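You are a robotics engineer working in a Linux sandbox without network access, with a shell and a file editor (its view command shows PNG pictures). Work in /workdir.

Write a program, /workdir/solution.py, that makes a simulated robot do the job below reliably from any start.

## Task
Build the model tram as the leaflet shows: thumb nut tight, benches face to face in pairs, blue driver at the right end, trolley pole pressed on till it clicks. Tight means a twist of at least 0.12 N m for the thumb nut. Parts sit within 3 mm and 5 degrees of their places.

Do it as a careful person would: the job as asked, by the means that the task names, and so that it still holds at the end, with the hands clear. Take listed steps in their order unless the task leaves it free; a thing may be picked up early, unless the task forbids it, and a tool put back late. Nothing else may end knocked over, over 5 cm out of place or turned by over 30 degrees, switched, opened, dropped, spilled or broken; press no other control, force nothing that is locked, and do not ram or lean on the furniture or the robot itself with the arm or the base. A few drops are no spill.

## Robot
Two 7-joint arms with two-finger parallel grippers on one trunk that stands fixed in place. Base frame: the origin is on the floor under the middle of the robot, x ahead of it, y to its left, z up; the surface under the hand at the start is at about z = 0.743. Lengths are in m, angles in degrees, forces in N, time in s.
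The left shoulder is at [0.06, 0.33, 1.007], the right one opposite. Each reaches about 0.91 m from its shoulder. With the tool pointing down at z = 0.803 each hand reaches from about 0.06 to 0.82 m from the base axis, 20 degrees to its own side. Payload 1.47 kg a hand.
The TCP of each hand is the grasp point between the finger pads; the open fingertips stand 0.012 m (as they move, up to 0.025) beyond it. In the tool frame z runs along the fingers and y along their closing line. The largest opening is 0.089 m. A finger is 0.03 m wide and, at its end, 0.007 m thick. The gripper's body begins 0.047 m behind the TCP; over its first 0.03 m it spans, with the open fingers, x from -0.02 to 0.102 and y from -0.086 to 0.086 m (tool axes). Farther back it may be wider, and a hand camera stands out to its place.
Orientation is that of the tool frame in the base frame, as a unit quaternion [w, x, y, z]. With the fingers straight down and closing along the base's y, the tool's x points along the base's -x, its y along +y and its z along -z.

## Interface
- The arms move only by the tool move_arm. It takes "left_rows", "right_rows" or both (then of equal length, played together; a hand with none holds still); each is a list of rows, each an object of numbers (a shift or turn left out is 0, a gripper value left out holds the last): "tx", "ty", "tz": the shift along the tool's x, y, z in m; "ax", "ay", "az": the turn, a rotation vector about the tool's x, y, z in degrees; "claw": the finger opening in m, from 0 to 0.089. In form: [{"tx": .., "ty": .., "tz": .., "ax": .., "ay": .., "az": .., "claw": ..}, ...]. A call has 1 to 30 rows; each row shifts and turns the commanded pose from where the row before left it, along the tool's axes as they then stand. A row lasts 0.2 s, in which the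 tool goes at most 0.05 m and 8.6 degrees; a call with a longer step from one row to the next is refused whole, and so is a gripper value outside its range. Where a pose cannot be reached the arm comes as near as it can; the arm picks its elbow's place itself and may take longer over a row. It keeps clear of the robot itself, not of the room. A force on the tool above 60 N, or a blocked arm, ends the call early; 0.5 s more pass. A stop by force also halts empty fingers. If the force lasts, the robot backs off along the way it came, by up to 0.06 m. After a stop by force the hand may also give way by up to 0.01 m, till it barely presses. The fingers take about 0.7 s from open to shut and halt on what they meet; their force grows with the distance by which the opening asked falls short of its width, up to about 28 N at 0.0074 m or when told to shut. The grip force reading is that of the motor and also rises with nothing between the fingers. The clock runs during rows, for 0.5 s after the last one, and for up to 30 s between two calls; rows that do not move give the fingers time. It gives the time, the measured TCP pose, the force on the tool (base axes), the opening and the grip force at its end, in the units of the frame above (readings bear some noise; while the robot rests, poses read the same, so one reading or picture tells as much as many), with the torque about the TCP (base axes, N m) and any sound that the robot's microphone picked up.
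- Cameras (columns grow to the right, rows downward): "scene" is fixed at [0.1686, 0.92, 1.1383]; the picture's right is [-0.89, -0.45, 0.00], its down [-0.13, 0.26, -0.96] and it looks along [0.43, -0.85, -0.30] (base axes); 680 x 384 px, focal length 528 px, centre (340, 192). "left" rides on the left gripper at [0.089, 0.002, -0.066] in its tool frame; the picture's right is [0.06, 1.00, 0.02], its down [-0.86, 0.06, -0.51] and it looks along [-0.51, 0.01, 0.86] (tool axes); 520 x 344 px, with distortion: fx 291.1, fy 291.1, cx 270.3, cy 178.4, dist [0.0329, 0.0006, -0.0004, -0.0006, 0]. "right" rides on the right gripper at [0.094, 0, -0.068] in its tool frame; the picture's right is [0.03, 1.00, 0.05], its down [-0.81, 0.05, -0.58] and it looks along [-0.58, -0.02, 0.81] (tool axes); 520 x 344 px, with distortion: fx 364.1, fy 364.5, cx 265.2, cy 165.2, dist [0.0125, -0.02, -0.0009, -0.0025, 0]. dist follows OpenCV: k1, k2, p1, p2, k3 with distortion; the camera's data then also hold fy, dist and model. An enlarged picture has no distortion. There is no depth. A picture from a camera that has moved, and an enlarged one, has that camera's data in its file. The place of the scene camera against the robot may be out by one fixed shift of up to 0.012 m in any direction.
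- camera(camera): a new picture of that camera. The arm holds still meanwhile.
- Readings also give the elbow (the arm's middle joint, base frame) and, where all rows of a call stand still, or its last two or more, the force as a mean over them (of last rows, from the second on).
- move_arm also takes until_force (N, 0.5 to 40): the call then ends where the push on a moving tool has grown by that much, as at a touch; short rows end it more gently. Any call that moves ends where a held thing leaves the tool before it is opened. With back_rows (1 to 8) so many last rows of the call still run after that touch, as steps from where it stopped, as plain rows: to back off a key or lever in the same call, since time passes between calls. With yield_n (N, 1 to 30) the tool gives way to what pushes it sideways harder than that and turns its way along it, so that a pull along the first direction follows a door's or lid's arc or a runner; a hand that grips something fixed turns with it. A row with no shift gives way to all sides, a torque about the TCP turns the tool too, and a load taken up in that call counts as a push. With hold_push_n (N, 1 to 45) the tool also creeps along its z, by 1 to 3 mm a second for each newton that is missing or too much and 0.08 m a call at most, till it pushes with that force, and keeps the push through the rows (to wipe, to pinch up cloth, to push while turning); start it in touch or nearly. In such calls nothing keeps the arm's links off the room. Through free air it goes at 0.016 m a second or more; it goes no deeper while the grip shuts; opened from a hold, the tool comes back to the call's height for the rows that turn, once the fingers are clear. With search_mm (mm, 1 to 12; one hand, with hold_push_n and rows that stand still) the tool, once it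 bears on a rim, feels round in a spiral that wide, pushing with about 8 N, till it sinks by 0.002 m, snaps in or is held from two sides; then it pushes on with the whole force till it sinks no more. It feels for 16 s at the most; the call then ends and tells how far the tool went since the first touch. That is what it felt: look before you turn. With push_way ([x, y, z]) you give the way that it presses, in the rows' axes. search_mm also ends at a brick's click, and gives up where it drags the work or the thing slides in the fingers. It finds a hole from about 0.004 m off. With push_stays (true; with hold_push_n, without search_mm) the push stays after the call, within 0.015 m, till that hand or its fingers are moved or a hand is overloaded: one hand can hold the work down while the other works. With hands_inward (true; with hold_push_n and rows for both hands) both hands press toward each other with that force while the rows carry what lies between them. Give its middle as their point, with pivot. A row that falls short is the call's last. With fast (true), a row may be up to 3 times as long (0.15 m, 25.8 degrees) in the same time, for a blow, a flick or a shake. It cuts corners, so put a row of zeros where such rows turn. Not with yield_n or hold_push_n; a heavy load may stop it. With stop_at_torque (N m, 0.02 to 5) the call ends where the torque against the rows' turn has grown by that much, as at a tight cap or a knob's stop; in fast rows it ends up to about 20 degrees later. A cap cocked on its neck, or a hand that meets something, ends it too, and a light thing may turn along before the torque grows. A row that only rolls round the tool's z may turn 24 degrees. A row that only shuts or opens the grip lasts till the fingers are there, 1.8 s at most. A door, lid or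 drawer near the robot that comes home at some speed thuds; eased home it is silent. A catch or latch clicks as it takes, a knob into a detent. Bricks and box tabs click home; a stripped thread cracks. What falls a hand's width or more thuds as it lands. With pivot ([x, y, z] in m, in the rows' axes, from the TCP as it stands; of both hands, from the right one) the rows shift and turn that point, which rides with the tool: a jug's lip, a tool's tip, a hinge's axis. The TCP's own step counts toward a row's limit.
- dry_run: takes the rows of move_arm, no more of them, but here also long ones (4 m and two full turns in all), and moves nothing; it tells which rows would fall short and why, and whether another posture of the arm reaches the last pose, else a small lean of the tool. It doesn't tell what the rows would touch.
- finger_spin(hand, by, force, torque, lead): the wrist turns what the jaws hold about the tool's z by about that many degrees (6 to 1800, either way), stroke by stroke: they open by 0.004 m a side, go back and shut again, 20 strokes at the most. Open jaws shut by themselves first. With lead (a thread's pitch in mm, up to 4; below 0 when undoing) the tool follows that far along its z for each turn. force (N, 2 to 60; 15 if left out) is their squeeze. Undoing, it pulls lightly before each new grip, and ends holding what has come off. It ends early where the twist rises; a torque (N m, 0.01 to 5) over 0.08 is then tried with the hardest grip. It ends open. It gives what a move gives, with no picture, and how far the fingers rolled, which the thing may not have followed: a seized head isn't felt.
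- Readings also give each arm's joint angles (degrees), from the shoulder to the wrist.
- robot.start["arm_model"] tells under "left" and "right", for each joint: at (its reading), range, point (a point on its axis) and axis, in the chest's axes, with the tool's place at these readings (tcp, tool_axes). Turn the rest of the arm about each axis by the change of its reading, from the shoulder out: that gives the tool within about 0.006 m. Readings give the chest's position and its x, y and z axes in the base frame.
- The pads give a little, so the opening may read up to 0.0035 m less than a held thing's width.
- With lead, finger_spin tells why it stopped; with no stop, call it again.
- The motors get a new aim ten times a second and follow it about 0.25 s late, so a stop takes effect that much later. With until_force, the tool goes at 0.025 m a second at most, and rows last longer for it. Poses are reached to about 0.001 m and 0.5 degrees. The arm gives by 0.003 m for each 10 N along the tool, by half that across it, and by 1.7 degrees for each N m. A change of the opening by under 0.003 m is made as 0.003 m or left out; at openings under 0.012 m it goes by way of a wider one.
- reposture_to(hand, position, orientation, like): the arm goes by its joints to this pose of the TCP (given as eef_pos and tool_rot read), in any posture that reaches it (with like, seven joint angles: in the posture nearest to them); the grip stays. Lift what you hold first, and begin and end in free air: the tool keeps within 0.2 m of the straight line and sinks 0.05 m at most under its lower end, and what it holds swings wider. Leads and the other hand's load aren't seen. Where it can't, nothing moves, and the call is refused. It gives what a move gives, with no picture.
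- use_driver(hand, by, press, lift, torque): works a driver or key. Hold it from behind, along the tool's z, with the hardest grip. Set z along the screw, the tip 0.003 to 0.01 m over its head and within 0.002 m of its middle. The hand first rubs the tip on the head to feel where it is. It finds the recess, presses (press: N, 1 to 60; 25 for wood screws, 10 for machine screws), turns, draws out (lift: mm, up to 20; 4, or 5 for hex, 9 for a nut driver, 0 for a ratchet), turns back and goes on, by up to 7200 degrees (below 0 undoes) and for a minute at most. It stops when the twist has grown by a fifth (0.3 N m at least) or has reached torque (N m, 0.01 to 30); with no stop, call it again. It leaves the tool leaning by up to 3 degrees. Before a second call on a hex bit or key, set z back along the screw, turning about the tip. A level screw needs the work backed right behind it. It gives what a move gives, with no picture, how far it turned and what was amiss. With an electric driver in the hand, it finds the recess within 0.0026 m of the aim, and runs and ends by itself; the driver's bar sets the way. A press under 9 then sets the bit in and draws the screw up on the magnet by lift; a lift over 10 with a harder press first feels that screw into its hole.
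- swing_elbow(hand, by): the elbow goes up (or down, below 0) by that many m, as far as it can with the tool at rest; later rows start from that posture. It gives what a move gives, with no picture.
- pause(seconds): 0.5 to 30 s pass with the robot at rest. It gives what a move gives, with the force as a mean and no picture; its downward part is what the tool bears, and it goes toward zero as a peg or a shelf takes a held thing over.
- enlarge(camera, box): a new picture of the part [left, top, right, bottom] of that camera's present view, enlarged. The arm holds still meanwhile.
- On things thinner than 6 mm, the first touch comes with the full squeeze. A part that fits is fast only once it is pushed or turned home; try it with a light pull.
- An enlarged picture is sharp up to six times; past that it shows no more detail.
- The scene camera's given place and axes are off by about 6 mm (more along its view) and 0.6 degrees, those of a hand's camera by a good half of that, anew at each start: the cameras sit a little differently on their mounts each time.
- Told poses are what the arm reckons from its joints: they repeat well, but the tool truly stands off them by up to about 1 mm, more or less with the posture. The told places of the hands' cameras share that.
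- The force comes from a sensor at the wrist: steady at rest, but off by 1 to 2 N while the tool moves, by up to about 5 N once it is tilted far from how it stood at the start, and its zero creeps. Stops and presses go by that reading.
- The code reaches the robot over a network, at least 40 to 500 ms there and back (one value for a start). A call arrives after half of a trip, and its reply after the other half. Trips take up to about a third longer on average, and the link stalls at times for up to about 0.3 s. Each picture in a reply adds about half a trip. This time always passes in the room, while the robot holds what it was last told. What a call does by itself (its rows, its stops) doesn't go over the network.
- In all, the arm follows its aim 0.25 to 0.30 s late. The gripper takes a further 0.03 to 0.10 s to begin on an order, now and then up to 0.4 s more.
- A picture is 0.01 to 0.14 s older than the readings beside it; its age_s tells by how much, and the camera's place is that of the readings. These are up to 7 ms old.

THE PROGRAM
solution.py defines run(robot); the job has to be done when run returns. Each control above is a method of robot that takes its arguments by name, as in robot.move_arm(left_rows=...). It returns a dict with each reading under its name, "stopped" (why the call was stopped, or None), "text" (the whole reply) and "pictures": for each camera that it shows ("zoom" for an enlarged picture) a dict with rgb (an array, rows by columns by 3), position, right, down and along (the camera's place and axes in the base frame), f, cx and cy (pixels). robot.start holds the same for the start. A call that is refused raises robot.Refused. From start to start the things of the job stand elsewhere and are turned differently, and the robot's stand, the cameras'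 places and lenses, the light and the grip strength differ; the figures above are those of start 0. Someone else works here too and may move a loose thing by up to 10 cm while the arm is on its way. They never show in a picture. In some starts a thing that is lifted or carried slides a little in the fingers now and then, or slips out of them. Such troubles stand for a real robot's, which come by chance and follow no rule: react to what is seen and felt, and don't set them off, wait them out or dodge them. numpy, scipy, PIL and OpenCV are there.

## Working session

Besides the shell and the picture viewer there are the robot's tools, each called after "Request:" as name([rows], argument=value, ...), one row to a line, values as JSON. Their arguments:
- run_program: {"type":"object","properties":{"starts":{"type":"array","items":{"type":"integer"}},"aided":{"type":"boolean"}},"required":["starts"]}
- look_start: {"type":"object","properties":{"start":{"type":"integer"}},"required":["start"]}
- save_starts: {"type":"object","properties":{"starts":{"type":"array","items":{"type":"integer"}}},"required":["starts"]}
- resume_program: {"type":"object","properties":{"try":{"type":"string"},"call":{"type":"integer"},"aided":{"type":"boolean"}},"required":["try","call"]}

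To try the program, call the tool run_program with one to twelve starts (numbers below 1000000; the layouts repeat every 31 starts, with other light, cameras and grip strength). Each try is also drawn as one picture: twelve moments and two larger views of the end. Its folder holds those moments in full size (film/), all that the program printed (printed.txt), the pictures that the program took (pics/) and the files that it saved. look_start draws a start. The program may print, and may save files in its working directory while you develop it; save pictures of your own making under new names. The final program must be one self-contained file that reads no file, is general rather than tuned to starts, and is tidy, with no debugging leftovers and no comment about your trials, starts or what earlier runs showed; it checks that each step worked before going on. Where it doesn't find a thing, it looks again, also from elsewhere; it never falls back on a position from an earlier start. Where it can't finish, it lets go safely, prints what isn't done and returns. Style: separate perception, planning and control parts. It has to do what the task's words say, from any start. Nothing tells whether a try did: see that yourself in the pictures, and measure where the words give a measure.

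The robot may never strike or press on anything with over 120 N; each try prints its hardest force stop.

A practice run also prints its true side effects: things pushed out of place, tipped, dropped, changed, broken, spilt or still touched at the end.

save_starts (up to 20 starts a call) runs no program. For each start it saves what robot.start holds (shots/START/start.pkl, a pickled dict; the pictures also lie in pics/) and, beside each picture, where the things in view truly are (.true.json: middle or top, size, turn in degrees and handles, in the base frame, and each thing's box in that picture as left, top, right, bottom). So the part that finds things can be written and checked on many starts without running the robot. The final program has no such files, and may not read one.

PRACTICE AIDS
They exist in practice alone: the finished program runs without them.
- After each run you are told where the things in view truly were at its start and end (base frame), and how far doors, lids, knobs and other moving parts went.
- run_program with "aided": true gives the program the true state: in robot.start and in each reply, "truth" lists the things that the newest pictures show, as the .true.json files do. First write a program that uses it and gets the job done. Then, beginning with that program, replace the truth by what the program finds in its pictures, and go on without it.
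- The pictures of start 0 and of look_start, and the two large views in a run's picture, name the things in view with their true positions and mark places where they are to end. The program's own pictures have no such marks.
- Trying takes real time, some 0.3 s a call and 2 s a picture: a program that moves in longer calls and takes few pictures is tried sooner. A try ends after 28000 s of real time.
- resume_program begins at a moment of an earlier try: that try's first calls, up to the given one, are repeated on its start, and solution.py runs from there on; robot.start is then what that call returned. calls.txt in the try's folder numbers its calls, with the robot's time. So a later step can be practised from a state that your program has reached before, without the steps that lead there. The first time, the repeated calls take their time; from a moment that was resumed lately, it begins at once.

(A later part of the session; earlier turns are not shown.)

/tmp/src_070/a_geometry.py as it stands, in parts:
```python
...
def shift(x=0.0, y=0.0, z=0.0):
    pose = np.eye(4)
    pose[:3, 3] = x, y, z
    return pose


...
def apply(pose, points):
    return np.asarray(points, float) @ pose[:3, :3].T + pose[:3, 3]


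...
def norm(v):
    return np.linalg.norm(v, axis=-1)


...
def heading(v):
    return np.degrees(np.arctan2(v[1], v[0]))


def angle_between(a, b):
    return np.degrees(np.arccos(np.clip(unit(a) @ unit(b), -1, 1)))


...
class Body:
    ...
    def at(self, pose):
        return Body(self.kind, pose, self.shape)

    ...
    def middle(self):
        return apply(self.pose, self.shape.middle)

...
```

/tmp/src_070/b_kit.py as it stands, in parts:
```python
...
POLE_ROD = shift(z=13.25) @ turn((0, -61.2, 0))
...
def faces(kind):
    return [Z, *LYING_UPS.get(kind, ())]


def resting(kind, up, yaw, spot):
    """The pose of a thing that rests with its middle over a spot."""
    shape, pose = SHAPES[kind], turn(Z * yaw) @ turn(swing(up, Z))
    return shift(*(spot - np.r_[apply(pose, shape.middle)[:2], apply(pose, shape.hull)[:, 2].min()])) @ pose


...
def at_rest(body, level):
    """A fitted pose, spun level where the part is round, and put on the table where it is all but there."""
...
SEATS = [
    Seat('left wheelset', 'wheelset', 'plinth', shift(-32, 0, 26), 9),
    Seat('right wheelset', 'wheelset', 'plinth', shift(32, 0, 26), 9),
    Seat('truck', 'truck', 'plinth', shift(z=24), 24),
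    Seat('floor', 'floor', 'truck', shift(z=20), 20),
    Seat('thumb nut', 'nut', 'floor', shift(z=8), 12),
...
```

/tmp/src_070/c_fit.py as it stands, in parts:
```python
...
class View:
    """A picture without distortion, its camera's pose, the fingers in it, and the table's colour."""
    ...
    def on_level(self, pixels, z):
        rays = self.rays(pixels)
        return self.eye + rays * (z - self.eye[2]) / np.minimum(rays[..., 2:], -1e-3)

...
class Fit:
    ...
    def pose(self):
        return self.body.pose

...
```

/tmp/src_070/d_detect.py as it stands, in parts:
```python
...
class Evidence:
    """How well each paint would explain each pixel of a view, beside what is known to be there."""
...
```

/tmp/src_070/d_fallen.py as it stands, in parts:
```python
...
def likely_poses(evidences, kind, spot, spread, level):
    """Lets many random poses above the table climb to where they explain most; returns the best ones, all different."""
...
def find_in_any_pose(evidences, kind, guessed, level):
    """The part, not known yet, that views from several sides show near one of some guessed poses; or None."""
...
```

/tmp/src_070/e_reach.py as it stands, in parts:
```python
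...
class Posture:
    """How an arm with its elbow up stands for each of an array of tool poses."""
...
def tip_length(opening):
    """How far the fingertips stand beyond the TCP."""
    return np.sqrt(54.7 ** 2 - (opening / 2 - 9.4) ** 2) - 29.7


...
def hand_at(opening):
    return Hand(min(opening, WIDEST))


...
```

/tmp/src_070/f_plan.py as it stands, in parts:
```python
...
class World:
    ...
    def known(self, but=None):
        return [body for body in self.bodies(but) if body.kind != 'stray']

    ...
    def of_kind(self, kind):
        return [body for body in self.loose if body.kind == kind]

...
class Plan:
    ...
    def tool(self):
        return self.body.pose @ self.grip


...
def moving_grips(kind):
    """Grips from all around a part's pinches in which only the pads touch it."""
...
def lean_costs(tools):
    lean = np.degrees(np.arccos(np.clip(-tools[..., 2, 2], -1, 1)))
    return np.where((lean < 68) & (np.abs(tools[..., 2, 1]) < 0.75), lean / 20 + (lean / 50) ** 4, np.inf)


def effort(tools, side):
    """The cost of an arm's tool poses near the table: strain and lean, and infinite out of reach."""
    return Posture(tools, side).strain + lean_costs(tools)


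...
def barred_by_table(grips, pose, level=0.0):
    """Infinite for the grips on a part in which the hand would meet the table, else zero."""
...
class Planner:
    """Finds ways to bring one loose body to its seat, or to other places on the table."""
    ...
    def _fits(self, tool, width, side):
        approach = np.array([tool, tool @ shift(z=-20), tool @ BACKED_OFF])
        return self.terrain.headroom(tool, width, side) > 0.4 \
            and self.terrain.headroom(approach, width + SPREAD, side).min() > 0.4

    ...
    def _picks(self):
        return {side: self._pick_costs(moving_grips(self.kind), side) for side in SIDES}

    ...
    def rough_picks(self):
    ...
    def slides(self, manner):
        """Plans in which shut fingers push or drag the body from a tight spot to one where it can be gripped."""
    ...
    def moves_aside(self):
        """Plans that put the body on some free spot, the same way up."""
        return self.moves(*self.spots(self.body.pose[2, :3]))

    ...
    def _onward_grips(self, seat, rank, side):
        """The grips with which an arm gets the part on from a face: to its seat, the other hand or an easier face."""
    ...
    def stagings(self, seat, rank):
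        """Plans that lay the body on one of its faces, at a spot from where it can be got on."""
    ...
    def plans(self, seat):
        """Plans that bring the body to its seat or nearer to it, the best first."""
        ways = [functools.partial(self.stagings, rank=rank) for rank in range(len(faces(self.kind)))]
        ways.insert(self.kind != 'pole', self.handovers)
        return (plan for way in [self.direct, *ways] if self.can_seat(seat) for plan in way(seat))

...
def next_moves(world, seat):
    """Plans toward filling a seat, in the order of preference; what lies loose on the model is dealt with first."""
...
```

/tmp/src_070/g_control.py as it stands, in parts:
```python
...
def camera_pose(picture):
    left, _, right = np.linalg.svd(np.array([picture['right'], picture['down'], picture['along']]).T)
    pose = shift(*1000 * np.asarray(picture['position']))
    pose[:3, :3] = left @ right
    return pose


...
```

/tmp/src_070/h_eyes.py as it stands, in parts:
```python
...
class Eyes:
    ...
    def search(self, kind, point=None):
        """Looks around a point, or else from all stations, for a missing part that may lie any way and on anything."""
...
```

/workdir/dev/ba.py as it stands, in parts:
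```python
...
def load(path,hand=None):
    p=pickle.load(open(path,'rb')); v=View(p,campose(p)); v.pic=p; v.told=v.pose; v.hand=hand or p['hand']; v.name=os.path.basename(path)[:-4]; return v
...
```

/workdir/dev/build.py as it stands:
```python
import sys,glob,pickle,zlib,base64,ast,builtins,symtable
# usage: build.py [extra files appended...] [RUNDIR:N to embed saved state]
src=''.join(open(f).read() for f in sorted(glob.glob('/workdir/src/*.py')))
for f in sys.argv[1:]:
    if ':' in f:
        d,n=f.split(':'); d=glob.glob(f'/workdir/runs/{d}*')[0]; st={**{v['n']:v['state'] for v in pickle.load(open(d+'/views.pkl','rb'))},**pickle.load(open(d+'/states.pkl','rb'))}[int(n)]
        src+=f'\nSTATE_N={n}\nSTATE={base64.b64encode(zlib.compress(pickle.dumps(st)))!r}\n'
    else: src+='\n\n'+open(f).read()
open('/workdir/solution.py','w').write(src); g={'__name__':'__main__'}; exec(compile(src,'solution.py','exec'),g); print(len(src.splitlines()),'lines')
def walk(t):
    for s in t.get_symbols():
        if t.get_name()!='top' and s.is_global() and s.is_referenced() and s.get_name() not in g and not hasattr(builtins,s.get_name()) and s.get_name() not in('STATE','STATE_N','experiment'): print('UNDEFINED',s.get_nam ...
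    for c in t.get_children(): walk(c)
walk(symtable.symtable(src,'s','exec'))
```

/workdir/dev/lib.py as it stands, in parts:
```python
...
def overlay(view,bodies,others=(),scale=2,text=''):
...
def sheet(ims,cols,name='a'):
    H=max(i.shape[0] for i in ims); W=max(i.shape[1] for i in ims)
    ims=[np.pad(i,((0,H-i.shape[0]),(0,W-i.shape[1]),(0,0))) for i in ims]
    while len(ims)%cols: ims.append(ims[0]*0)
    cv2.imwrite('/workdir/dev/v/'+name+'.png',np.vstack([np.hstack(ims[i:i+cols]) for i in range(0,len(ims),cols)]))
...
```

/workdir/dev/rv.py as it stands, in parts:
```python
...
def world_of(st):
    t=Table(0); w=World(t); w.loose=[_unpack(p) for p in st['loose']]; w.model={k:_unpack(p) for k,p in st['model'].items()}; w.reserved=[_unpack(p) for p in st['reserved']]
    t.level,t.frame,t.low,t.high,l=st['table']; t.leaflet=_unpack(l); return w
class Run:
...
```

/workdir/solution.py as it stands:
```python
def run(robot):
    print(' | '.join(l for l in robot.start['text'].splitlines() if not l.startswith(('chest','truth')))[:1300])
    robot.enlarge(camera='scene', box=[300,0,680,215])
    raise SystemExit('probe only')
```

Request:
resume_program(try="070_start218", call=859, aided=true)

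```text
start 218: the program crashed; ended at 1501 s after 1 calls; force stops 0; side effects: tram pole is still touched; picture: runs/074_start218/film.png
truly, at the start (base frame, m): cobbled plinth middle [0.738, -0.174, 0.767], turned -98.0 degrees; wheelset middle [0.707, -0.585, 0.746], turned 94.0 degrees; wheelset middle [0.704, 0.384, 0.746], turned -79.0 degrees; tram truck middle [0.556, 0.065, 0.748], turned 177.0 degrees; tram floor middle [0.577, -0.11, 0.739], turned -89.0 degrees; tram bench middle [0.502, -0.304, 0.75], turned 2.0 degrees; tram bench middle [0.545, -0.32, 0.75], turned 129.0 degrees; tram bench middle [0.55, -0.463, 0.75], turned 143.0 degrees; tram bench middle [0.505, -0.458, 0.75], turned 151.0 degrees; driver figure middle [0.675, -0.342, 0.755], turned 127.0 degrees; passenger figure middle [0.481, -0.347, 0.755], turned -70.0 degrees; tram side middle [0.673, 0.178, 0.767], turned -97.0 degrees; tram side middle [0.717, 0.173, 0.767], turned 83.0 degrees; tram cab middle [0.618, -0.364, 0.763], turned -86.0 degrees; tram cab middle [0.562, -0.544, 0.763], turned 121.0 degrees; tram roof middle [0.882, 0.251, 0.751], turned 148.0 degrees
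truly, at the end (base frame, m): cobbled plinth middle [0.557, -0.123, 0.767], turned -100.0 degrees; wheelset middle [0.564, -0.091, 0.763], turned 80.0 degrees; tram truck middle [0.558, -0.123, 0.772], turned 80.0 degrees; tram floor middle [0.558, -0.123, 0.783], turned -100.0 degrees; tram bench middle [0.563, -0.1, 0.797], turned 80.0 degrees; tram bench middle [0.567, -0.07, 0.797], turned -100.0 degrees; driver figure middle [0.545, -0.195, 0.802], turned 15.0 degrees; tram side middle [0.538, -0.119, 0.81], turned -100.0 degrees; tram side middle [0.579, -0.127, 0.81], turned 80.0 degrees; tram cab middle [0.542, -0.217, 0.81], turned -100.0 degrees; tram cab middle [0.575, -0.03, 0.81], turned 80.0 degrees; tram roof middle [0.559, -0.123, 0.848], turned 80.0 degrees; destination box middle [0.542, -0.216, 0.849], turned 80.0 degrees; destination box middle [0.575, -0.03, 0.849], turned -100.0 degrees; trolley pole middle [0.882, -0.47, 0.743], turned 23.0 degrees; pole rest middle [0.766, -0.446, 0.743], turned -80.0 degrees
time_s: 1500.7 | left_eef_pos: [0.4143, 0.4249, 0.9673] | left_tool_rot: [-0.002, 1.0, 0.0, 0.003] | left_ft_force: [0.7, -0.2, 0.3] | left_mean force: [0.83, -0.18, 0.35] | left_ft_torque: [0.01, 0.11, 0.01] | left_opening: 0.0655 | left_grip_force: 0.1 | left_joint angles: [0.4, -20.6, -13.9, 137.0, -5.6, 62.9, -10.1] | left_elbow: [0.0048, 0.343, 1.2991] | right_eef_pos: [0.8498, -0.4615, 0.7678] | right_tool_rot: [0.323, -0.177, 0.929, 0.022] | right_ft_force: [0.5, 1.3, 2.7] | right_mean force: [0.08, 0.81, 1.76] | right_ft_torque: [-0.12, -0.07, 0.03] | right_opening: 0.012 | right_grip_force: 0.0 | right_joint angles: [-7.6, 65.5, -5.8, 60.9, 49.0, 25.8, 110.4] | right_elbow: [0.345, -0.373, 1.081] | right joints allow a turn about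 the tool's z of: [70.0, -340.0]
probe only
```

```bash
cd /workdir && python3 dev/build.py dev/log.py && cat dev/t64.py | head -30; grep -h "pole middle" -o runs/070_start218/*.txt; cat dev/rv.py | head -30
```

```text
3414 lines
# seated checks: lengthwise quality on true places, and with the believed place shifted
from rv import *
import lib, multiprocessing as mp
def judge(part,views,others):
    snug,free=(Fit(part,views,others,fr,re) for fr,re in ((SEATED,2),(LET_GO,5))); f=free if free.quality>snug.quality+.15 else snug
    rise=lambda f:np.abs(f.body.hull-part.hull)[:,2].max()
    return [f.quality>.5 and sits_at(f.body,part.pose) and f.quality_along(part.pose[:3,0])>.42,abs(free.pose[2,0])*np.ptp(part.shape.hull[:,0])]
def one(name):
    R=Run(name); out=[]; ns=list(R.meta); rng=np.random.default_rng(len(ns))
    if len(R.files)!=len(R.meta): return out
    def both(tag,n,part,views,others):
        out.append((tag,part.kind,0,name,n,judge(part,views,others)))
        for d in (1.5,3) if part.kind=='side' else ():
            s=rng.choice([-1,1]); out.append((tag,part.kind,d,name,n,judge(part.at(part.pose@shift(s*d,0,-2.5)@turn(Y*2.2*-s)),views,others)))
    for n in ns:
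        if R.meta[n]['tag']=='check_seated':
            v=R.view(n); w=v.world; seat=next(s for s in SEATS if s.name==list(w.model)[-1]); part=w.model[seat.name]; w.ground_model()
            base,others=w.assembly(seat.base,but=part); below=Fit(base,[v],others,NUDGED,4)
            if below.quality>.5 and below.count>80: w.move_model(w.model[seat.base],below.pose)
            both('seated',n,part,[v],w.known(part))
    ins=[n for n in ns if R.meta[n]['tag']=='inspect_model']
    groups=np.split(ins,np.flatnonzero(np.diff(ins)>1)+1)
    for a,b in zip(groups[::2],groups[1::2]):
        whole=[R.view(a[0]),R.view(b[0])]; w=whole[0].world; w.doubt_model()
        if not len(a)==len(b)==len(w.unchecked)+1: continue
        model,others=w.assembly('plinth',True); w.move_model(w.model['plinth'],Fit(model,whole,others,NUDGED,6).pose)
        for k,seat in enumerate(w.unchecked):
            part=w.model[seat.name]; both('inspect',a[0],part,[R.view(a[k+1]),R.view(b[k+1])],w.known(part))
    return out
names=[os.path.basename(d) for p in sys.argv[1:] for d in sorted(glob.glob(f'/workdir/runs/{p}*'))]
# run views: from rv import *; R=Run('016'); v=R.view(246); v.world, v.arm
from lib import *
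def _unpack(p):
    if not p: return None
    b=Body(p[0],p[1].copy(),p[2] and Shape([Solid(*s) for s in p[2]])); b.examined=p[3]; return b
def world_of(st):
    t=Table(0); w=World(t); w.loose=[_unpack(p) for p in st['loose']]; w.model={k:_unpack(p) for k,p in st['model'].items()}; w.reserved=[_unpack(p) for p in st['reserved']]
    t.level,t.frame,t.low,t.high,l=st['table']; t.leaflet=_unpack(l); return w
class Run:
    def __init__(s,name):
        s.dir=sorted(glob.glob(f'/workdir/runs/{name}') or glob.glob(f'/workdir/runs/{name}*'))[0]; s.meta={d['n']:d for d in pickle.load(open(s.dir+'/views.pkl','rb'))}; s.states=pickle.load(open(s.dir+'/states.pkl','rb'))
        fs=sorted(glob.glob(s.dir+'/pics/*zoom.png'),key=lambda f:int(os.path.basename(f).split('_')[0])); s.files=dict(zip(s.meta,fs[len(fs)-len(s.meta):]))
        if abs(len(fs)-len(s.meta))>1: print('pictures',len(fs),'views',len(s.meta))
    def view(s,n):
        d=dict(s.meta[n]); d['rgb']=cv2.imdecode(d['png'],1) if 'png' in d else cv2.imread(s.files[n])[...,::-1].copy()
        v=View(d,d['pose'],fingers_at(d['tool'],d['opening']),d['green']); v.n=n; v.tag=d['tag']; v.side=d['side']; v.tool=d['tool']; v.opening=d['opening']; v.world=world_of(d['state']); v.truth=d['truth']; v.arm=d['state']['arms'][v.side]
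        l=_unpack(v.arm['load']); v.held=l and l.at(v.tool@l.pose); return v
if __name__=='__main__':
    R=Run(sys.argv[1]); ims=[]; ns=[]
    for a in sys.argv[2:]:
        if '-' in a: lo,hi=map(int,a.split('-')); ns+=[n for n in R.meta if lo<=n<=hi]
        else: ns.append(int(a))
    for n in ns:
        v=R.view(n); im=overlay(v,[] if os.environ.get('RAW') else [b for b in v.world.bodies()+[v.held] if b and b.kind!='leaflet'],scale=1,text=f'{n} {v.tag} {v.side}')
        k=float(os.environ.get('K',1)); ims.append(cv2.resize(im,None,fx=k,fy=k,interpolation=cv2.INTER_AREA))
    sheet(ims,min(len(ims),int(3/k)))
```

```bash
cd /workdir && ls runs/070_start218/film; python3 -c "
import cv2
im=cv2.imread('runs/070_start218/film.png'); cv2.imwrite('dev/v/b.png',im[600:])"
```

```text
00_0s.png
01_49s.png
02_100s.png
03_192s.png
04_298s.png
05_455s.png
06_658s.png
07_810s.png
08_999s.png
09_1299s.png
10_1600s.png
11_1942s.png
```

View /workdir/dev/v/b.png

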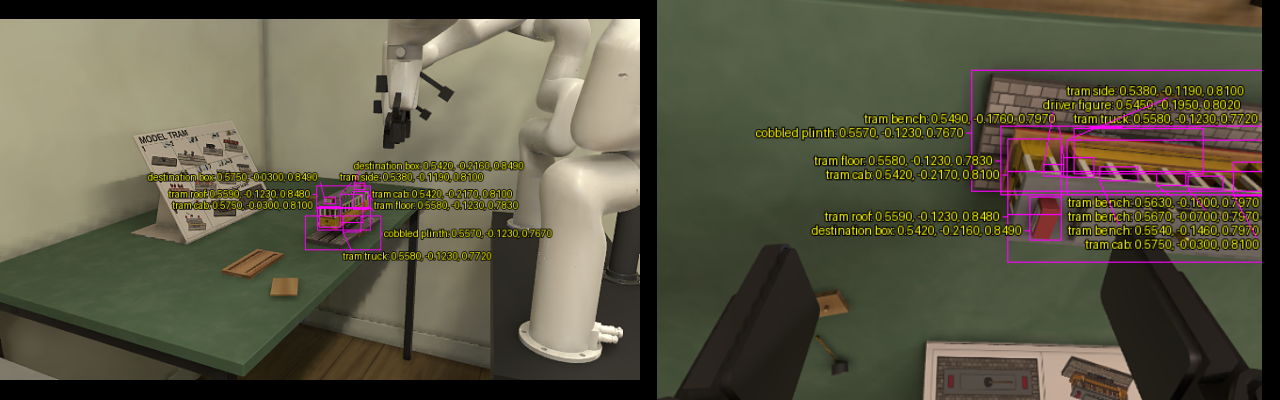

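```bash
cd /workdir/dev && cat lib.py | head -12; cat > t70.py <<'EOF'
from rv import *
import json,time
R=Run('071_start218'); n=max(k for k in R.states if k<838); st=R.states[n]; w=world_of(st); corr=st['arms']['right']['correction']
old=w.of_kind('pole')[0]; w.loose.remove(old)
def view(k):
    f=f'/workdir/runs/070_start218/pics/{k}_zoom'; d=json.load(open(f+'.json')); d['rgb']=cv2.imread(f+'.png')[...,::-1].copy()
    return View(d,camera_pose(d)@corr,[],st['arms']['right']['green'])
for ks in ((938,942,946),(1023,1027,1031)):
    ev=[Evidence(view(k),w.known()) for k in ks]
    spot=ev[0].view.on_level(np.array([260,172.]),w.table.level+10)
    b=find_in_any_pose(ev,'pole',likely_poses(ev,'pole',spot,30,w.table.level),w.table.level); b=b.at(at_rest(b,w.table.level))
    print(b.middle,heading(b.pose[:,0]),b.pose[2,:3],'wheel',apply(b.pose@POLE_ROD,Z*69),'base',apply(b.pose,Z*7),w.table.level)
    if ks[0]==938: pickle.dump((n,b.pose),open('/tmp/pole218.pkl','wb')); first=b
b=first; b.examined=True; w.loose.append(b); seat=SEATS[-1]; P=Planner(w,b)
print('picks',{s:int(np.isfinite(c).sum()) for s,c in P._picks.items()},len(moving_grips('pole').poses))
g=moving_grips('pole'); t=b.pose@g.poses
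print('not barred',np.isfinite(barred_by_table(g,b.pose,w.table.level-.2)+lean_costs(t)).sum(),'reach',np.isfinite(effort(t,'right')).sum())
print('plans',len(list(P.plans(seat))),'rough',len(P.rough_picks()),'push',len(list(P.slides('pushing'))))
for p in P.slides('dragging'): print('drag',p.cost,p.tool[:3,3],p.tool[:3,2],(p.goal-b.pose)[:2,3])
EOF
python3 t70.py
```

```text
import sys, pickle, glob, time, os
np_files=os.environ.get('SRC')
def _load(files):
    for f in files: exec(compile(open(f).read(),f,'exec'),globals())
if os.path.exists('/workdir/src/b_kit.py') and not os.environ.get('M0'): _load(sorted(glob.glob('/workdir/src/*.py')))
else: _load(['/workdir/src/a_geometry.py','/workdir/dev/models0.py','/workdir/src/c_fit.py'])
np.set_printoptions(precision=2,suppress=True,linewidth=200)
def campose(pic):
    P=np.eye(4); U,_,Vt=np.linalg.svd(np.array([pic['right'],pic['down'],pic['along']]).T); P[:3,:3]=U@Vt; P[:3,3]=np.array(pic['position'])*1000; return P
def overlay(view,bodies,others=(),scale=2,text=''):
    im=(255*(view.rgb[...,::-1]/255.)**.6).astype('u1'); im=cv2.resize(im,None,fx=scale,fy=scale,interpolation=cv2.INTER_CUBIC)
    for b in bodies:Traceback (most recent call last):
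  File "/workdir/dev/t70.py", line 9, in <module>
    ev=[Evidence(view(k),w.known()) for k in ks]
        ~~~~~~~~^^^^^^^^^^^^^^^^^^^
  File "/workdir/src/d_detect.py", line 65, in __init__
    self.open = ~grown(np.any(fingers, 0), int(view.f / 50))
                 ~~~~~^^^^^^^^^^^^^^^^^^^^^^^^^^^^^^^^^^^^^^
  File "/workdir/src/d_detect.py", line 8, in grown
    return cv2.dilate(mask.astype(np.uint8), np.ones((2 * pixels + 1,) * 2, np.uint8)) > 0
           ~~~~~~~~~~^^^^^^^^^^^^^^^^^^^^^^^^^^^^^^^^^^^^^^^^^^^^^^^^^^^^^^^^^^^^^^^^^
cv2.error: OpenCV(4.12.0) :-1: error: (-5:Bad argument) in function 'dilate'
> Overload resolution failed:
>  - src is not a numpy array, neither a scalar
>  - Expected Ptr<cv::UMat> for argument 'src'
```

```bash
cd /workdir/dev && sed -i "s/@corr,\[\],/@corr,fingers_at(camera_pose(d)@corr@inv(R.meta[838]['pose'])@R.meta[838]['tool'],88),/" t70.py && python3 t70.py
```

```text
[ 880.92 -467.72  742.28] 13.874597116739912 [-0.46 -0.07 -0.89] wheel [ 840.94 -475.82  738.91] base [ 911.37 -461.65  746.32] 735.658224691449
[ 878.56 -468.87  742.23] 10.358592397819704 [-0.46  0.07 -0.89] wheel [ 838.76 -477.77  738.81] base [ 908.83 -462.    746.3 ] 735.658224691449
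picks {'left': 0, 'right': 1} 15153
not barred 127 reach 1107
plans 0 rough 0 push 0
drag 5.220791095585243 [ 895.2  -465.79  787.39] [ 0.74  0.18 -0.64] [-42.8   25.85]
drag 5.220791095585248 [ 895.2  -465.79  787.39] [ 0.74  0.18 -0.64] [-48.54 -11.99]
drag 5.470791095585248 [ 895.2  -465.79  787.39] [ 0.74  0.18 -0.64] [-72.81 -17.98]
```

```bash
cd /workdir/dev && grep -n "^AROUND" ../src/b_kit.py; sed -n 198,218p ../src/b_kit.py; cat > t71.py <<'EOF'
from rv import *
R=Run('071_start218'); n,pose=pickle.load(open('/tmp/pole218.pkl','rb')); w=world_of(R.states[n]); b=w.of_kind('pole')[0]; b.pose=pose; b.examined=True
seat=SEATS[-1]; P=Planner(w,b); g=moving_grips('pole'); t=b.pose@g.poses
print('leaflet',w.table.leaflet.middle,'widths',np.unique(g.widths,return_counts=True))
ok=np.isfinite(barred_by_table(g,b.pose,w.table.level-.2)+lean_costs(t))
print(np.unique(g.widths[ok],return_counts=True))
po=Posture(t,'right')
for k in np.flatnonzero(ok)[np.argsort(po.stretch[ok])][:14]: print(g.widths[k],t[k,:3,3],t[k,:3,2],'stretch',po.stretch[k].round(),'bend',po.bend[k].round(),'roll',po.roll[k].round(),P._fits(t[k],g.widths[k],'right'),P._picks['right'][k])
print('aside',len(P.moves_aside()))
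for r in range(4): print(r,len(P.stagings(seat,r)),[len(P._onward_grips(seat,r,s).poses) for s in SIDES])
EOF
python3 t71.py
```

```text
237:AROUND = [apply(turn(Z * angle), Y) for angle in range(0, 180, 30)]
def releases(kind, up):
    """The poses, against one at rest, in which a part may be let go, with their costs; squat parts tip home."""
    rest, found = resting(kind, up, 0, np.zeros(3)), {}
    tilts = [20 * end * axis for end in ENDS for axis in (X, Y) if kind in SQUAT]
    for tilt, likeness in itertools.product([np.zeros(3), *tilts], likenesses(kind)):
        pose = turn(tilt) @ rest @ likeness
        pose = shift(z=-Body(kind, pose).hull[:, 2].min()) @ pose
        found.setdefault(tuple(pose[2, :3].round(2)), (norm(tilt) / 4, inv(rest) @ pose))
    return list(found.values())


def at_rest(body, level):
    """A fitted pose, spun level where the part is round, and put on the table where it is all but there."""
    pose, shape = body.pose, body.shape
    if body.kind in ROUND and (body.kind in FIGURES or abs(pose[2, 2]) < 0.9):
        pose = pose @ turn(Z * heading(pose[2]))
    if body.kind == 'wheelset':
        pose = pose @ turn(Y * heading(pose[2, [2, 0]]))
    if apply(pose, shape.hull)[:, 2].min() > level + 2.5:
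        return pose
    if pose[2, 2] > 0 and norm(pose[2, :2]) * shape.radius < 1.5:
leaflet [ 995.98 -129.05  880.16] widths (array([ 2.3, 24. ]), array([13324,  1829]))
(array([ 2.3, 24. ]), array([62, 65]))
24.0 [ 901.03 -465.29  766.94] [ 0.72  0.2  -0.67] stretch 645.0 bend 26.0 roll 59.0 True 5.833500279105495
24.0 [ 896.11 -466.07  763.43] [ 0.86  0.21 -0.46] stretch 658.0 bend 29.0 roll 60.0 True inf
24.0 [ 906.87 -456.52  768.65] [ 0.51 -0.28 -0.82] stretch 664.0 bend 39.0 roll -18.0 False inf
24.0 [ 906.87 -456.52  768.65] [ 0.51 -0.28 -0.82] stretch 664.0 bend 39.0 roll 162.0 False inf
2.3 [ 867.21 -468.63  764.54] [ 0.31 -0.   -0.95] stretch 672.0 bend 57.0 roll 24.0 False inf
2.3 [ 867.21 -468.63  764.54] [ 0.31 -0.   -0.95] stretch 672.0 bend 57.0 roll -156.0 False inf
24.0 [ 906.66 -464.27  769.04] [ 0.52  0.17 -0.84] stretch 676.0 bend 45.0 roll -145.0 True inf
24.0 [ 906.66 -464.27  769.04] [ 0.52  0.17 -0.84] stretch 676.0 bend 45.0 roll 35.0 True inf
2.3 [ 874.06 -467.21  764.73] [ 0.31 -0.   -0.95] stretch 679.0 bend 57.0 roll 24.0 False inf
2.3 [ 874.06 -467.21  764.73] [ 0.31 -0.   -0.95] stretch 679.0 bend 57.0 roll -156.0 False inf
2.3 [ 867.81 -472.06  764.56] [ 0.28  0.13 -0.95] stretch 685.0 bend 61.0 roll -151.0 False inf
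2.3 [ 867.81 -472.06  764.56] [ 0.28  0.13 -0.95] stretch 685.0 bend 61.0 roll 29.0 False inf
2.3 [ 874.66 -470.64  764.75] [ 0.28  0.13 -0.95] stretch 691.0 bend 61.0 roll -152.0 False inf
2.3 [ 874.66 -470.64  764.75] [ 0.28  0.13 -0.95] stretch 691.0 bend 61.0 roll 28.0 False inf
aside 1
0 0 [2, 2]
1 0 [13, 13]
2 0 [13, 13]
3 0 [30, 30]
```

```bash
cd /workdir && cat > solution.py <<'EOF'
def run(robot):
    print(' | '.join(l for l in robot.start['text'].splitlines() if not l.startswith(('chest','truth')))[:1300])
    robot.enlarge(camera='scene', box=[300,0,680,215])
    raise SystemExit('probe only')
EOF
cp solution.py dev/probe.py; grep -n "def wall_gap" -B12 -A12 src/d_detect.py
```

```text
372-        self.low, self.high = np.r_[0, local[:, 1].min()], local[:, :2].max(0)
373-        rim = rim[self.edge_gap(rim) > 60]
374-        before_leaflet = rim[~self._showed(rim[:, None] + np.outer(range(30, 180, 10), X))]
375-        self.leaflet = self._leaflet(straight_edge(before_leaflet)) if len(before_leaflet) > 30 else None
376-
377-    def _leaflet(self, frame):
378-        """The leaflet with its lower edge in a frame; it reaches both ways to where the table showed."""
379-        ys = np.arange(-480, 481, 2)
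380-        bare = ys[self._showed(apply(frame, [[(x, y, 0) for x in (40, 50, 60)] for y in ys]))]
381-        return Body('leaflet', frame,
382-                    leaflet_shape((bare[bare < 0].max(initial=ys[0]), bare[bare > 0].min(initial=ys[-1]))))
383-
384:    def wall_gap(self, points):
385-        """How far points are from the lines of the side and back edges, where walls may stand."""
386-        local = apply(inv(self.frame), points)
387-        return np.minimum((self.high - local[..., :2]).min(-1), local[..., 1] - self.low[1])
388-
389-    def edge_gap(self, points):
390-        return np.minimum(self.wall_gap(points), apply(inv(self.frame), points)[..., 0])
```

Request:
resume_program(try="070_start214", call=683, aided=true)

```text
start 214: the program crashed; ended at 1222 s after 1 calls; force stops 0; side effects: none; picture: runs/075_start214/film.png
truly, at the start (base frame, m): cobbled plinth middle [0.678, 0.186, 0.773], turned 95.0 degrees; wheelset middle [0.526, 0.024, 0.752], turned -2.0 degrees; wheelset middle [0.596, 0.346, 0.752], turned -31.0 degrees; tram truck middle [0.428, 0.692, 0.754], turned 168.0 degrees; tram floor middle [0.456, 0.187, 0.745], turned -75.0 degrees; tram bench middle [0.565, 0.638, 0.756], turned 32.0 degrees; tram bench middle [0.674, 0.002, 0.756], turned 134.0 degrees; tram bench middle [0.593, -0.168, 0.756], turned -95.0 degrees; tram bench middle [0.641, -0.031, 0.756], turned -70.0 degrees; driver figure middle [0.663, -0.067, 0.761], turned -131.0 degrees; passenger figure middle [0.692, -0.298, 0.761], turned -42.0 degrees; tram side middle [0.53, 0.489, 0.773], turned -82.0 degrees; tram side middle [0.574, 0.494, 0.773], turned 98.0 degrees; tram cab middle [0.564, 0.11, 0.769], turned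 -87.0 degrees; tram cab middle [0.738, -0.04, 0.769], turned -92.0 degrees; tram roof middle [0.809, 0.523, 0.757], turned -74.0 degrees
truly, at the end (base frame, m): cobbled plinth middle [0.519, 0.081, 0.773], turned 95.0 degrees; wheelset middle [0.522, 0.05, 0.769], turned 95.0 degrees; wheelset middle [0.517, 0.113, 0.769], turned 95.0 degrees; tram truck middle [0.518, 0.082, 0.778], turned 95.0 degrees; tram floor middle [0.518, 0.081, 0.789], turned -85.0 degrees; tram bench middle [0.52, 0.057, 0.803], turned -85.0 degrees; tram bench middle [0.516, 0.105, 0.803], turned 94.0 degrees; tram bench middle [0.514, 0.135, 0.803], turned -85.0 degrees; driver figure middle [0.512, 0.155, 0.808], turned -45.0 degrees; tram side middle [0.53, 0.489, 0.773], turned -82.0 degrees; tram side middle [0.574, 0.494, 0.773], turned 98.0 degrees; tram cab middle [0.639, -0.239, 0.769], turned -60.0 degrees; tram cab middle [0.738, -0.04, 0.769], turned -92.0 degrees; tram roof middle [0.809, 0.523, 0.757], turned -74.0 degrees; destination box middle [0.715, -0.179, 0.75], turned -42.0 degrees; thumb nut middle [0.519, 0.081, 0.8], turned 34.0 degrees
time_s: 1221.4 | left_eef_pos: [0.271, 0.6319, 0.9717] | left_tool_rot: [0.002, 1.0, 0.002, -0.002] | left_ft_force: [0.5, 0.3, 0.5] | left_mean force: [-0.05, 0.16, 0.75] | left_ft_torque: [-0.07, 0.04, 0.01] | left_opening: 0.034 | left_grip_force: 0.0 | left_joint angles: [-22.8, -22.6, -28.9, 135.5, -11.8, 65.2, -44.5] | left_elbow: [-0.0141, 0.3261, 1.295] | right_eef_pos: [0.4232, -0.3886, 0.9708] | right_tool_rot: [-0.002, 1.0, -0.011, 0.004] | right_ft_force: [0.0, 0.7, 0.2] | right_mean force: [-1.69, -3.86, 1.55] | right_ft_torque: [-0.11, -0.02, -0.05] | right_opening: 0.0216 | right_grip_force: 0.1 | right_joint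 angles: [53.8, -36.6, -53.4, 134.9, -30.2, 71.1, 18.3] | right_elbow: [0.006, -0.4749, 1.261] | right joints allow a turn about the tool's z of: [180.0, -220.0] | the right forearm leant on something, up to 26 N | stops so far: 1 | stopped in row 15 (right hand): the arm was blocked (forearm on something outside); the commanded pose is now the measured one
probe only
```

```bash
cd /workdir/dev && cat > t72.py <<'EOF'
# pole on its back at random places: which plans exist
from rv import *
R=Run('071_start218'); n,pose=pickle.load(open('/tmp/pole218.pkl','rb')); rng=np.random.default_rng(1); seat=SEATS[-1]
g=moving_grips('pole'); rest=resting('pole',faces('pole')[3],0,np.zeros(3)); t=rest@g.poses
lean=np.degrees(np.arccos(-t[:,2,2])); ok=np.isfinite(barred_by_table(g,rest)+lean_costs(t))
print('rod heights',[apply(rest@POLE_ROD,Z*a)[2].round(1) for a in (28,40,47,69)],'leans',np.unique(lean[ok&(g.widths<10)].round()),np.unique(lean[ok&(g.widths>10)].round()))
for k in range(int(sys.argv[1])):
    w=world_of(R.states[n]); b=w.of_kind('pole')[0]; b.examined=True
    b.pose=pose if k==0 else resting('pole',faces('pole')[3],rng.uniform(0,360),np.array([rng.uniform(560,880),rng.uniform(-560,-330) if k%2 else rng.uniform(250,400),w.table.level]))
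    out=[b.middle.round()[:2]]; t0=time.time()
    for _ in range(5):
        p=next(next_moves(w,seat),None)
        if not p: out.append('NONE'); break
        out.append(f"{p.manner} w{p.width} c{p.cost:.0f} "+('seat' if p.goal is None else 'handover' if p.onward else f'{b.at(p.goal).middle[:2].round()} up{p.goal[2,:3].round(1)}'))
        if p.goal is None or p.onward: break
        b.pose=p.goal
    print(*out,f'{time.time()-t0:.0f}s',sep=' > ')
EOF
python3 t72.py 12
```

```text
rod heights [np.float64(4.4), np.float64(4.0), np.float64(3.7), np.float64(3.0)] leans [ 3.  9. 12. 14. 18. 27. 33. 42. 48. 63.] [ 3. 12. 14. 16. 18. 23. 25. 27. 33. 42. 48. 57. 63.]
[ 881. -468.] > dragging w0 c5 [ 838. -442.] up[-0.5 -0.1 -0.9] > rough w24.0 c13 seat > 23s
[ 864. -527.] > exact w2.3 c15 handover > 1s
[660. 313.] > exact w2.3 c12 handover > 1s
[ 691. -434.] > exact w2.3 c13 handover > 1s
[801. 331.] > exact w2.3 c15 handover > 1s
[ 812. -490.] > exact w2.3 c14 handover > 1s
[603. 310.] > exact w24.0 c20 [760. 320.] up[-0.5  0.  -0.9] > exact w2.3 c13 handover > 4s
[ 644. -387.] > exact w2.3 c13 handover > 1s
[715. 397.] > exact w2.3 c12 handover > 1s
[ 792. -436.] > exact w2.3 c16 handover > 1s
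[611. 395.] > exact w2.3 c12 handover > 1s
[ 597. -417.] > exact w2.3 c13 handover > 1s
```

```bash
cd /workdir/dev && cat > t73.py <<'EOF'
import glob,re,numpy as np
rows=[]
for f in sorted(glob.glob('/workdir/runs/06[6-9]*/log.txt')+glob.glob('/workdir/runs/07*/log.txt')):
    L=[l for l in open(f) if '_fit_or_forget' in l]
    for a,b in zip(L[::2],L[1::2]):
        p=lambda l:(float(re.search(r'q=([\d.]+)',l)[1]),np.array(l.rsplit('[',1)[1].strip(' ]\n').split(),float))
        (q1,g1),(q2,g2)=p(a),p(b)
        if a.split()[0]==b.split()[0] and np.linalg.norm((g1-g2)[:3])>1: print(f.split('/')[-2],a.split()[0],a.split()[4],q1,g1[:2],q2,g2[:2])
EOF
python3 t73.py; cat > t74.py <<'EOF'
from rv import *
R=Run('071_start218'); v=R.view(842); b=v.world.of_kind('pole')[0]; o=v.world.known(b)
sheet([overlay(v,[Fit(b,[v],o,RESTING,r).body],scale=1.5) for r in (2,7)],2)
EOF
python3 t74.py
```

```text
068_start198 [1984 bench 0.35 [1.56 0.59] 0.83 [ 4.9  -0.28]
069_start198 [425 bench 0.05 [-0.12 -0.23] 0.05 [-0.41 -1.84]
069_start201 [1025 pole 0.38 [ 1.56 -4.74] 0.34 [-6.63 -0.66]
069_start202 [269 nut 0.31 [-0.77  0.09] 0.88 [ 1.83 -4.08]
069_start202 [413 bench 0.53 [ 2.06 -0.6 ] 0.84 [ 2.65 -2.53]
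069_start202 [648 cab 0.43 [1.72 1.36] 0.79 [ 2.96 -2.45]
069_start202 [707 roof 0.5 [-0.9   0.63] 0.89 [-3.03 -0.07]
069_start202 [724 roof 0.81 [ 0.88 -0.71] 0.96 [-2.17  2.36]
069_start202 [746 box 0.1 [-0.72 -0.55] 0.29 [4.7  0.06]
069_start207 [173 plinth 0.56 [0.66 1.38] 0.82 [0.18 4.2 ]
069_start209 [655 cab 0.42 [-0.77  1.13] 0.74 [3.28 1.22]
071_start218 [842 pole 0.63 [-0.7   0.26] 0.69 [-4.37 -0.97]
071_start218 [874 pole 0.67 [-0.34  0.42] 0.69 [-3.68 -0.7 ]
071_start219 [424 bench 0.24 [0.71 0.39] 0.9 [3.86 2.44]
071_start219 [642 cab 0.38 [ 1.29 -0.7 ] 0.7 [3.32 2.72]
```

View /workdir/dev/v/a.png

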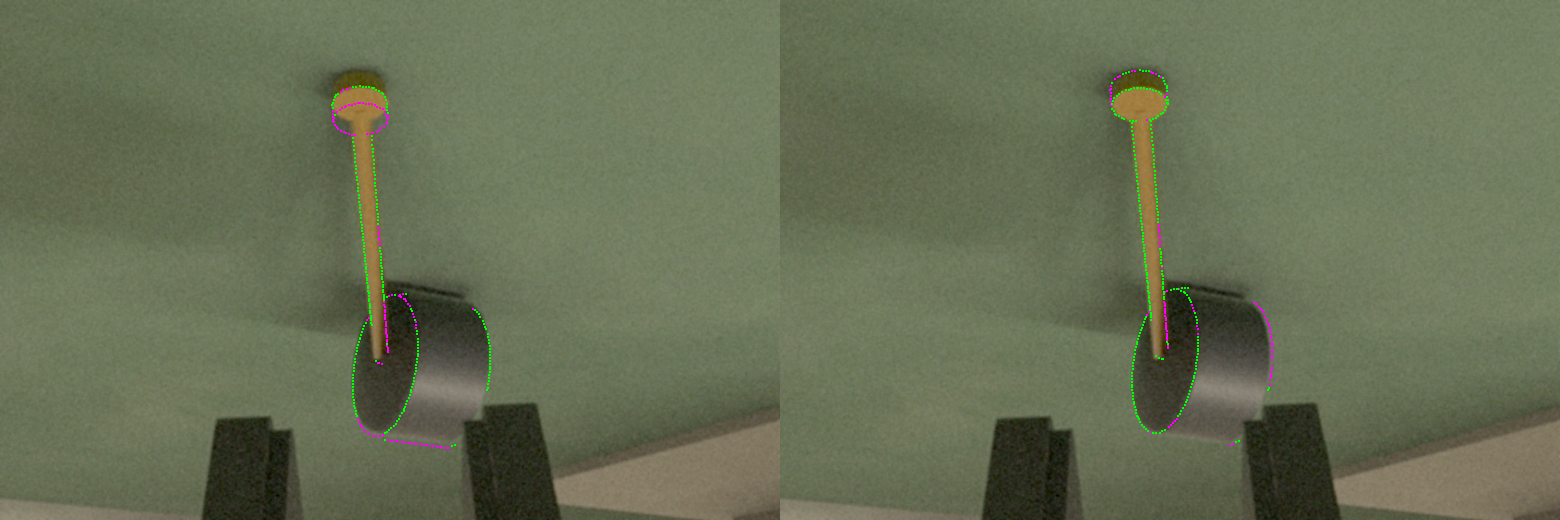

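```bash
cd /workdir/dev && cat > t75.py <<'EOF'
# how deep the planned rod grips bite, in all logged runs
from rv import *
seat=SEATS[-1]
for d in sorted(glob.glob('/workdir/runs/069_*')+glob.glob('/workdir/runs/071_*')+glob.glob('/workdir/runs/064_*')):
    S=pickle.load(open(d+'/states.pkl','rb')); ns=[n for n in S if 'left destination box' in S[n]['model'] and 'trolley pole' not in S[n]['model']]
    w=world_of(S[ns[0]]); 
    if not w.of_kind('pole'): continue
    b=w.of_kind('pole')[0]; b.examined=True; p=next(next_moves(w,seat))
    rod=apply(inv(p.grip)@POLE_ROD,np.outer(np.arange(5,69,.25),Z)); inside=np.minimum(15-abs(rod[:,0]),tip_length(p.width)-rod[:,2]); k=inside.argmax()
    up=next((h for h in np.arange(0,15,.25) if (lambda r:np.minimum(15-abs(r[:,0]),tip_length(p.width)-r[:,2]).max()<0)(apply(inv(shift(z=h)@p.tool)@b.pose@POLE_ROD,np.outer(np.arange(5,69,.25),Z)))),15)
    print(d[-12:],b.middle.round()[:2],f'w{p.width} cost {p.cost:.1f} lean {angle_between(p.tool[:3,2],-Z):.0f} bite {inside[k]:.1f} at {5+k/4:.0f}; lost if {up} higher; over table {apply(p.tool,hand_at(round(p.width)).shape.hull)[:,2].min()-w.table.level:.1f}','handover' if p.onward else 'stage')
EOF
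python3 t75.py
```

```text
064_start177 [ 811. -369.] w24.0 cost 25.6 lean 20 bite 0.8 at 5; lost if 1.0 higher; over table 3.6 stage
064_start178 [ 586. -282.] w2.3 cost 13.6 lean 38 bite 2.1 at 47; lost if 3.0 higher; over table 1.9 handover
064_start179 [ 821. -322.] w2.3 cost 28.3 lean 22 bite 3.1 at 29; lost if 4.5 higher; over table 3.3 stage
064_start180 [ 578. -318.] w2.3 cost 22.1 lean 8 bite 3.5 at 17; lost if 3.75 higher; over table 2.4 stage
064_start181 [ 671. -324.] w24.0 cost 23.8 lean 0 bite -1.7 at 5; lost if 0.0 higher; over table 1.7 stage
064_start182 [ 866. -231.] w24.0 cost 25.6 lean 20 bite 0.8 at 5; lost if 1.0 higher; over table 3.1 stage
064_start183 [ 869. -152.] w24.0 cost 31.9 lean 47 bite -3.1 at 5; lost if 0.0 higher; over table 1.9 stage
064_start184 [ 750. -432.] w2.3 cost 22.3 lean 8 bite 5.9 at 19; lost if 7.5 higher; over table 2.1 stage
064_start185 [ 686. -279.] w2.3 cost 22.2 lean 9 bite 5.9 at 19; lost if 7.5 higher; over table 1.8 stage
064_start186 [ 683. -252.] w2.3 cost 22.3 lean 10 bite 5.9 at 19; lost if 7.5 higher; over table 2.1 stage
064_start187 [ 874. -454.] w2.3 cost 13.6 lean 38 bite 2.1 at 47; lost if 3.25 higher; over table 2.5 handover
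064_start188 [383. 198.] w2.3 cost 16.5 lean 37 bite 2.1 at 47; lost if 3.0 higher; over table 2.0 handover
069_start198 [ 899. -247.] w69.0 cost 18.2 lean 50 bite 3.4 at 21; lost if 4.75 higher; over table 4.0 stage
069_start201 [ 786. -333.] w30.0 cost 20.0 lean 50 bite -6.1 at 5; lost if 0.0 higher; over table 2.2 stage
069_start202 [ 800. -218.] w24.0 cost 25.2 lean 19 bite -1.4 at 5; lost if 0.0 higher; over table 1.6 stage
069_start203 [718. -77.] w2.3 cost 22.8 lean 9 bite 3.5 at 16; lost if 3.75 higher; over table 2.3 stage
069_start204 [ 661. -408.] w2.3 cost 22.1 lean 8 bite 5.9 at 19; lost if 7.5 higher; over table 2.2 stage
069_start205 [ 755. -132.] w2.3 cost 22.7 lean 9 bite 5.9 at 19; lost if 7.5 higher; over table 2.0 stage
069_start207 [ 842. -259.] w24.0 cost 27.6 lean 31 bite -0.5 at 5; lost if 0.0 higher; over table 3.0 stage
069_start208 [ 810. -368.] w24.0 cost 25.3 lean 21 bite 0.8 at 5; lost if 1.0 higher; over table 3.6 stage
069_start209 [ 584. -280.] w2.3 cost 13.6 lean 38 bite 2.1 at 47; lost if 3.25 higher; over table 1.6 handover
071_start214 [ 866. -151.] w24.0 cost 30.6 lean 33 bite -1.3 at 5; lost if 0.0 higher; over table 2.7 stage
071_start218 [ 872. -454.] w2.3 cost 13.3 lean 38 bite 2.1 at 47; lost if 3.25 higher; over table 2.0 handover
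071_start219 [ 743. -333.] w24.0 cost 24.0 lean 11 bite -1.7 at 5; lost if 0.0 higher; over table 2.2 stage
```

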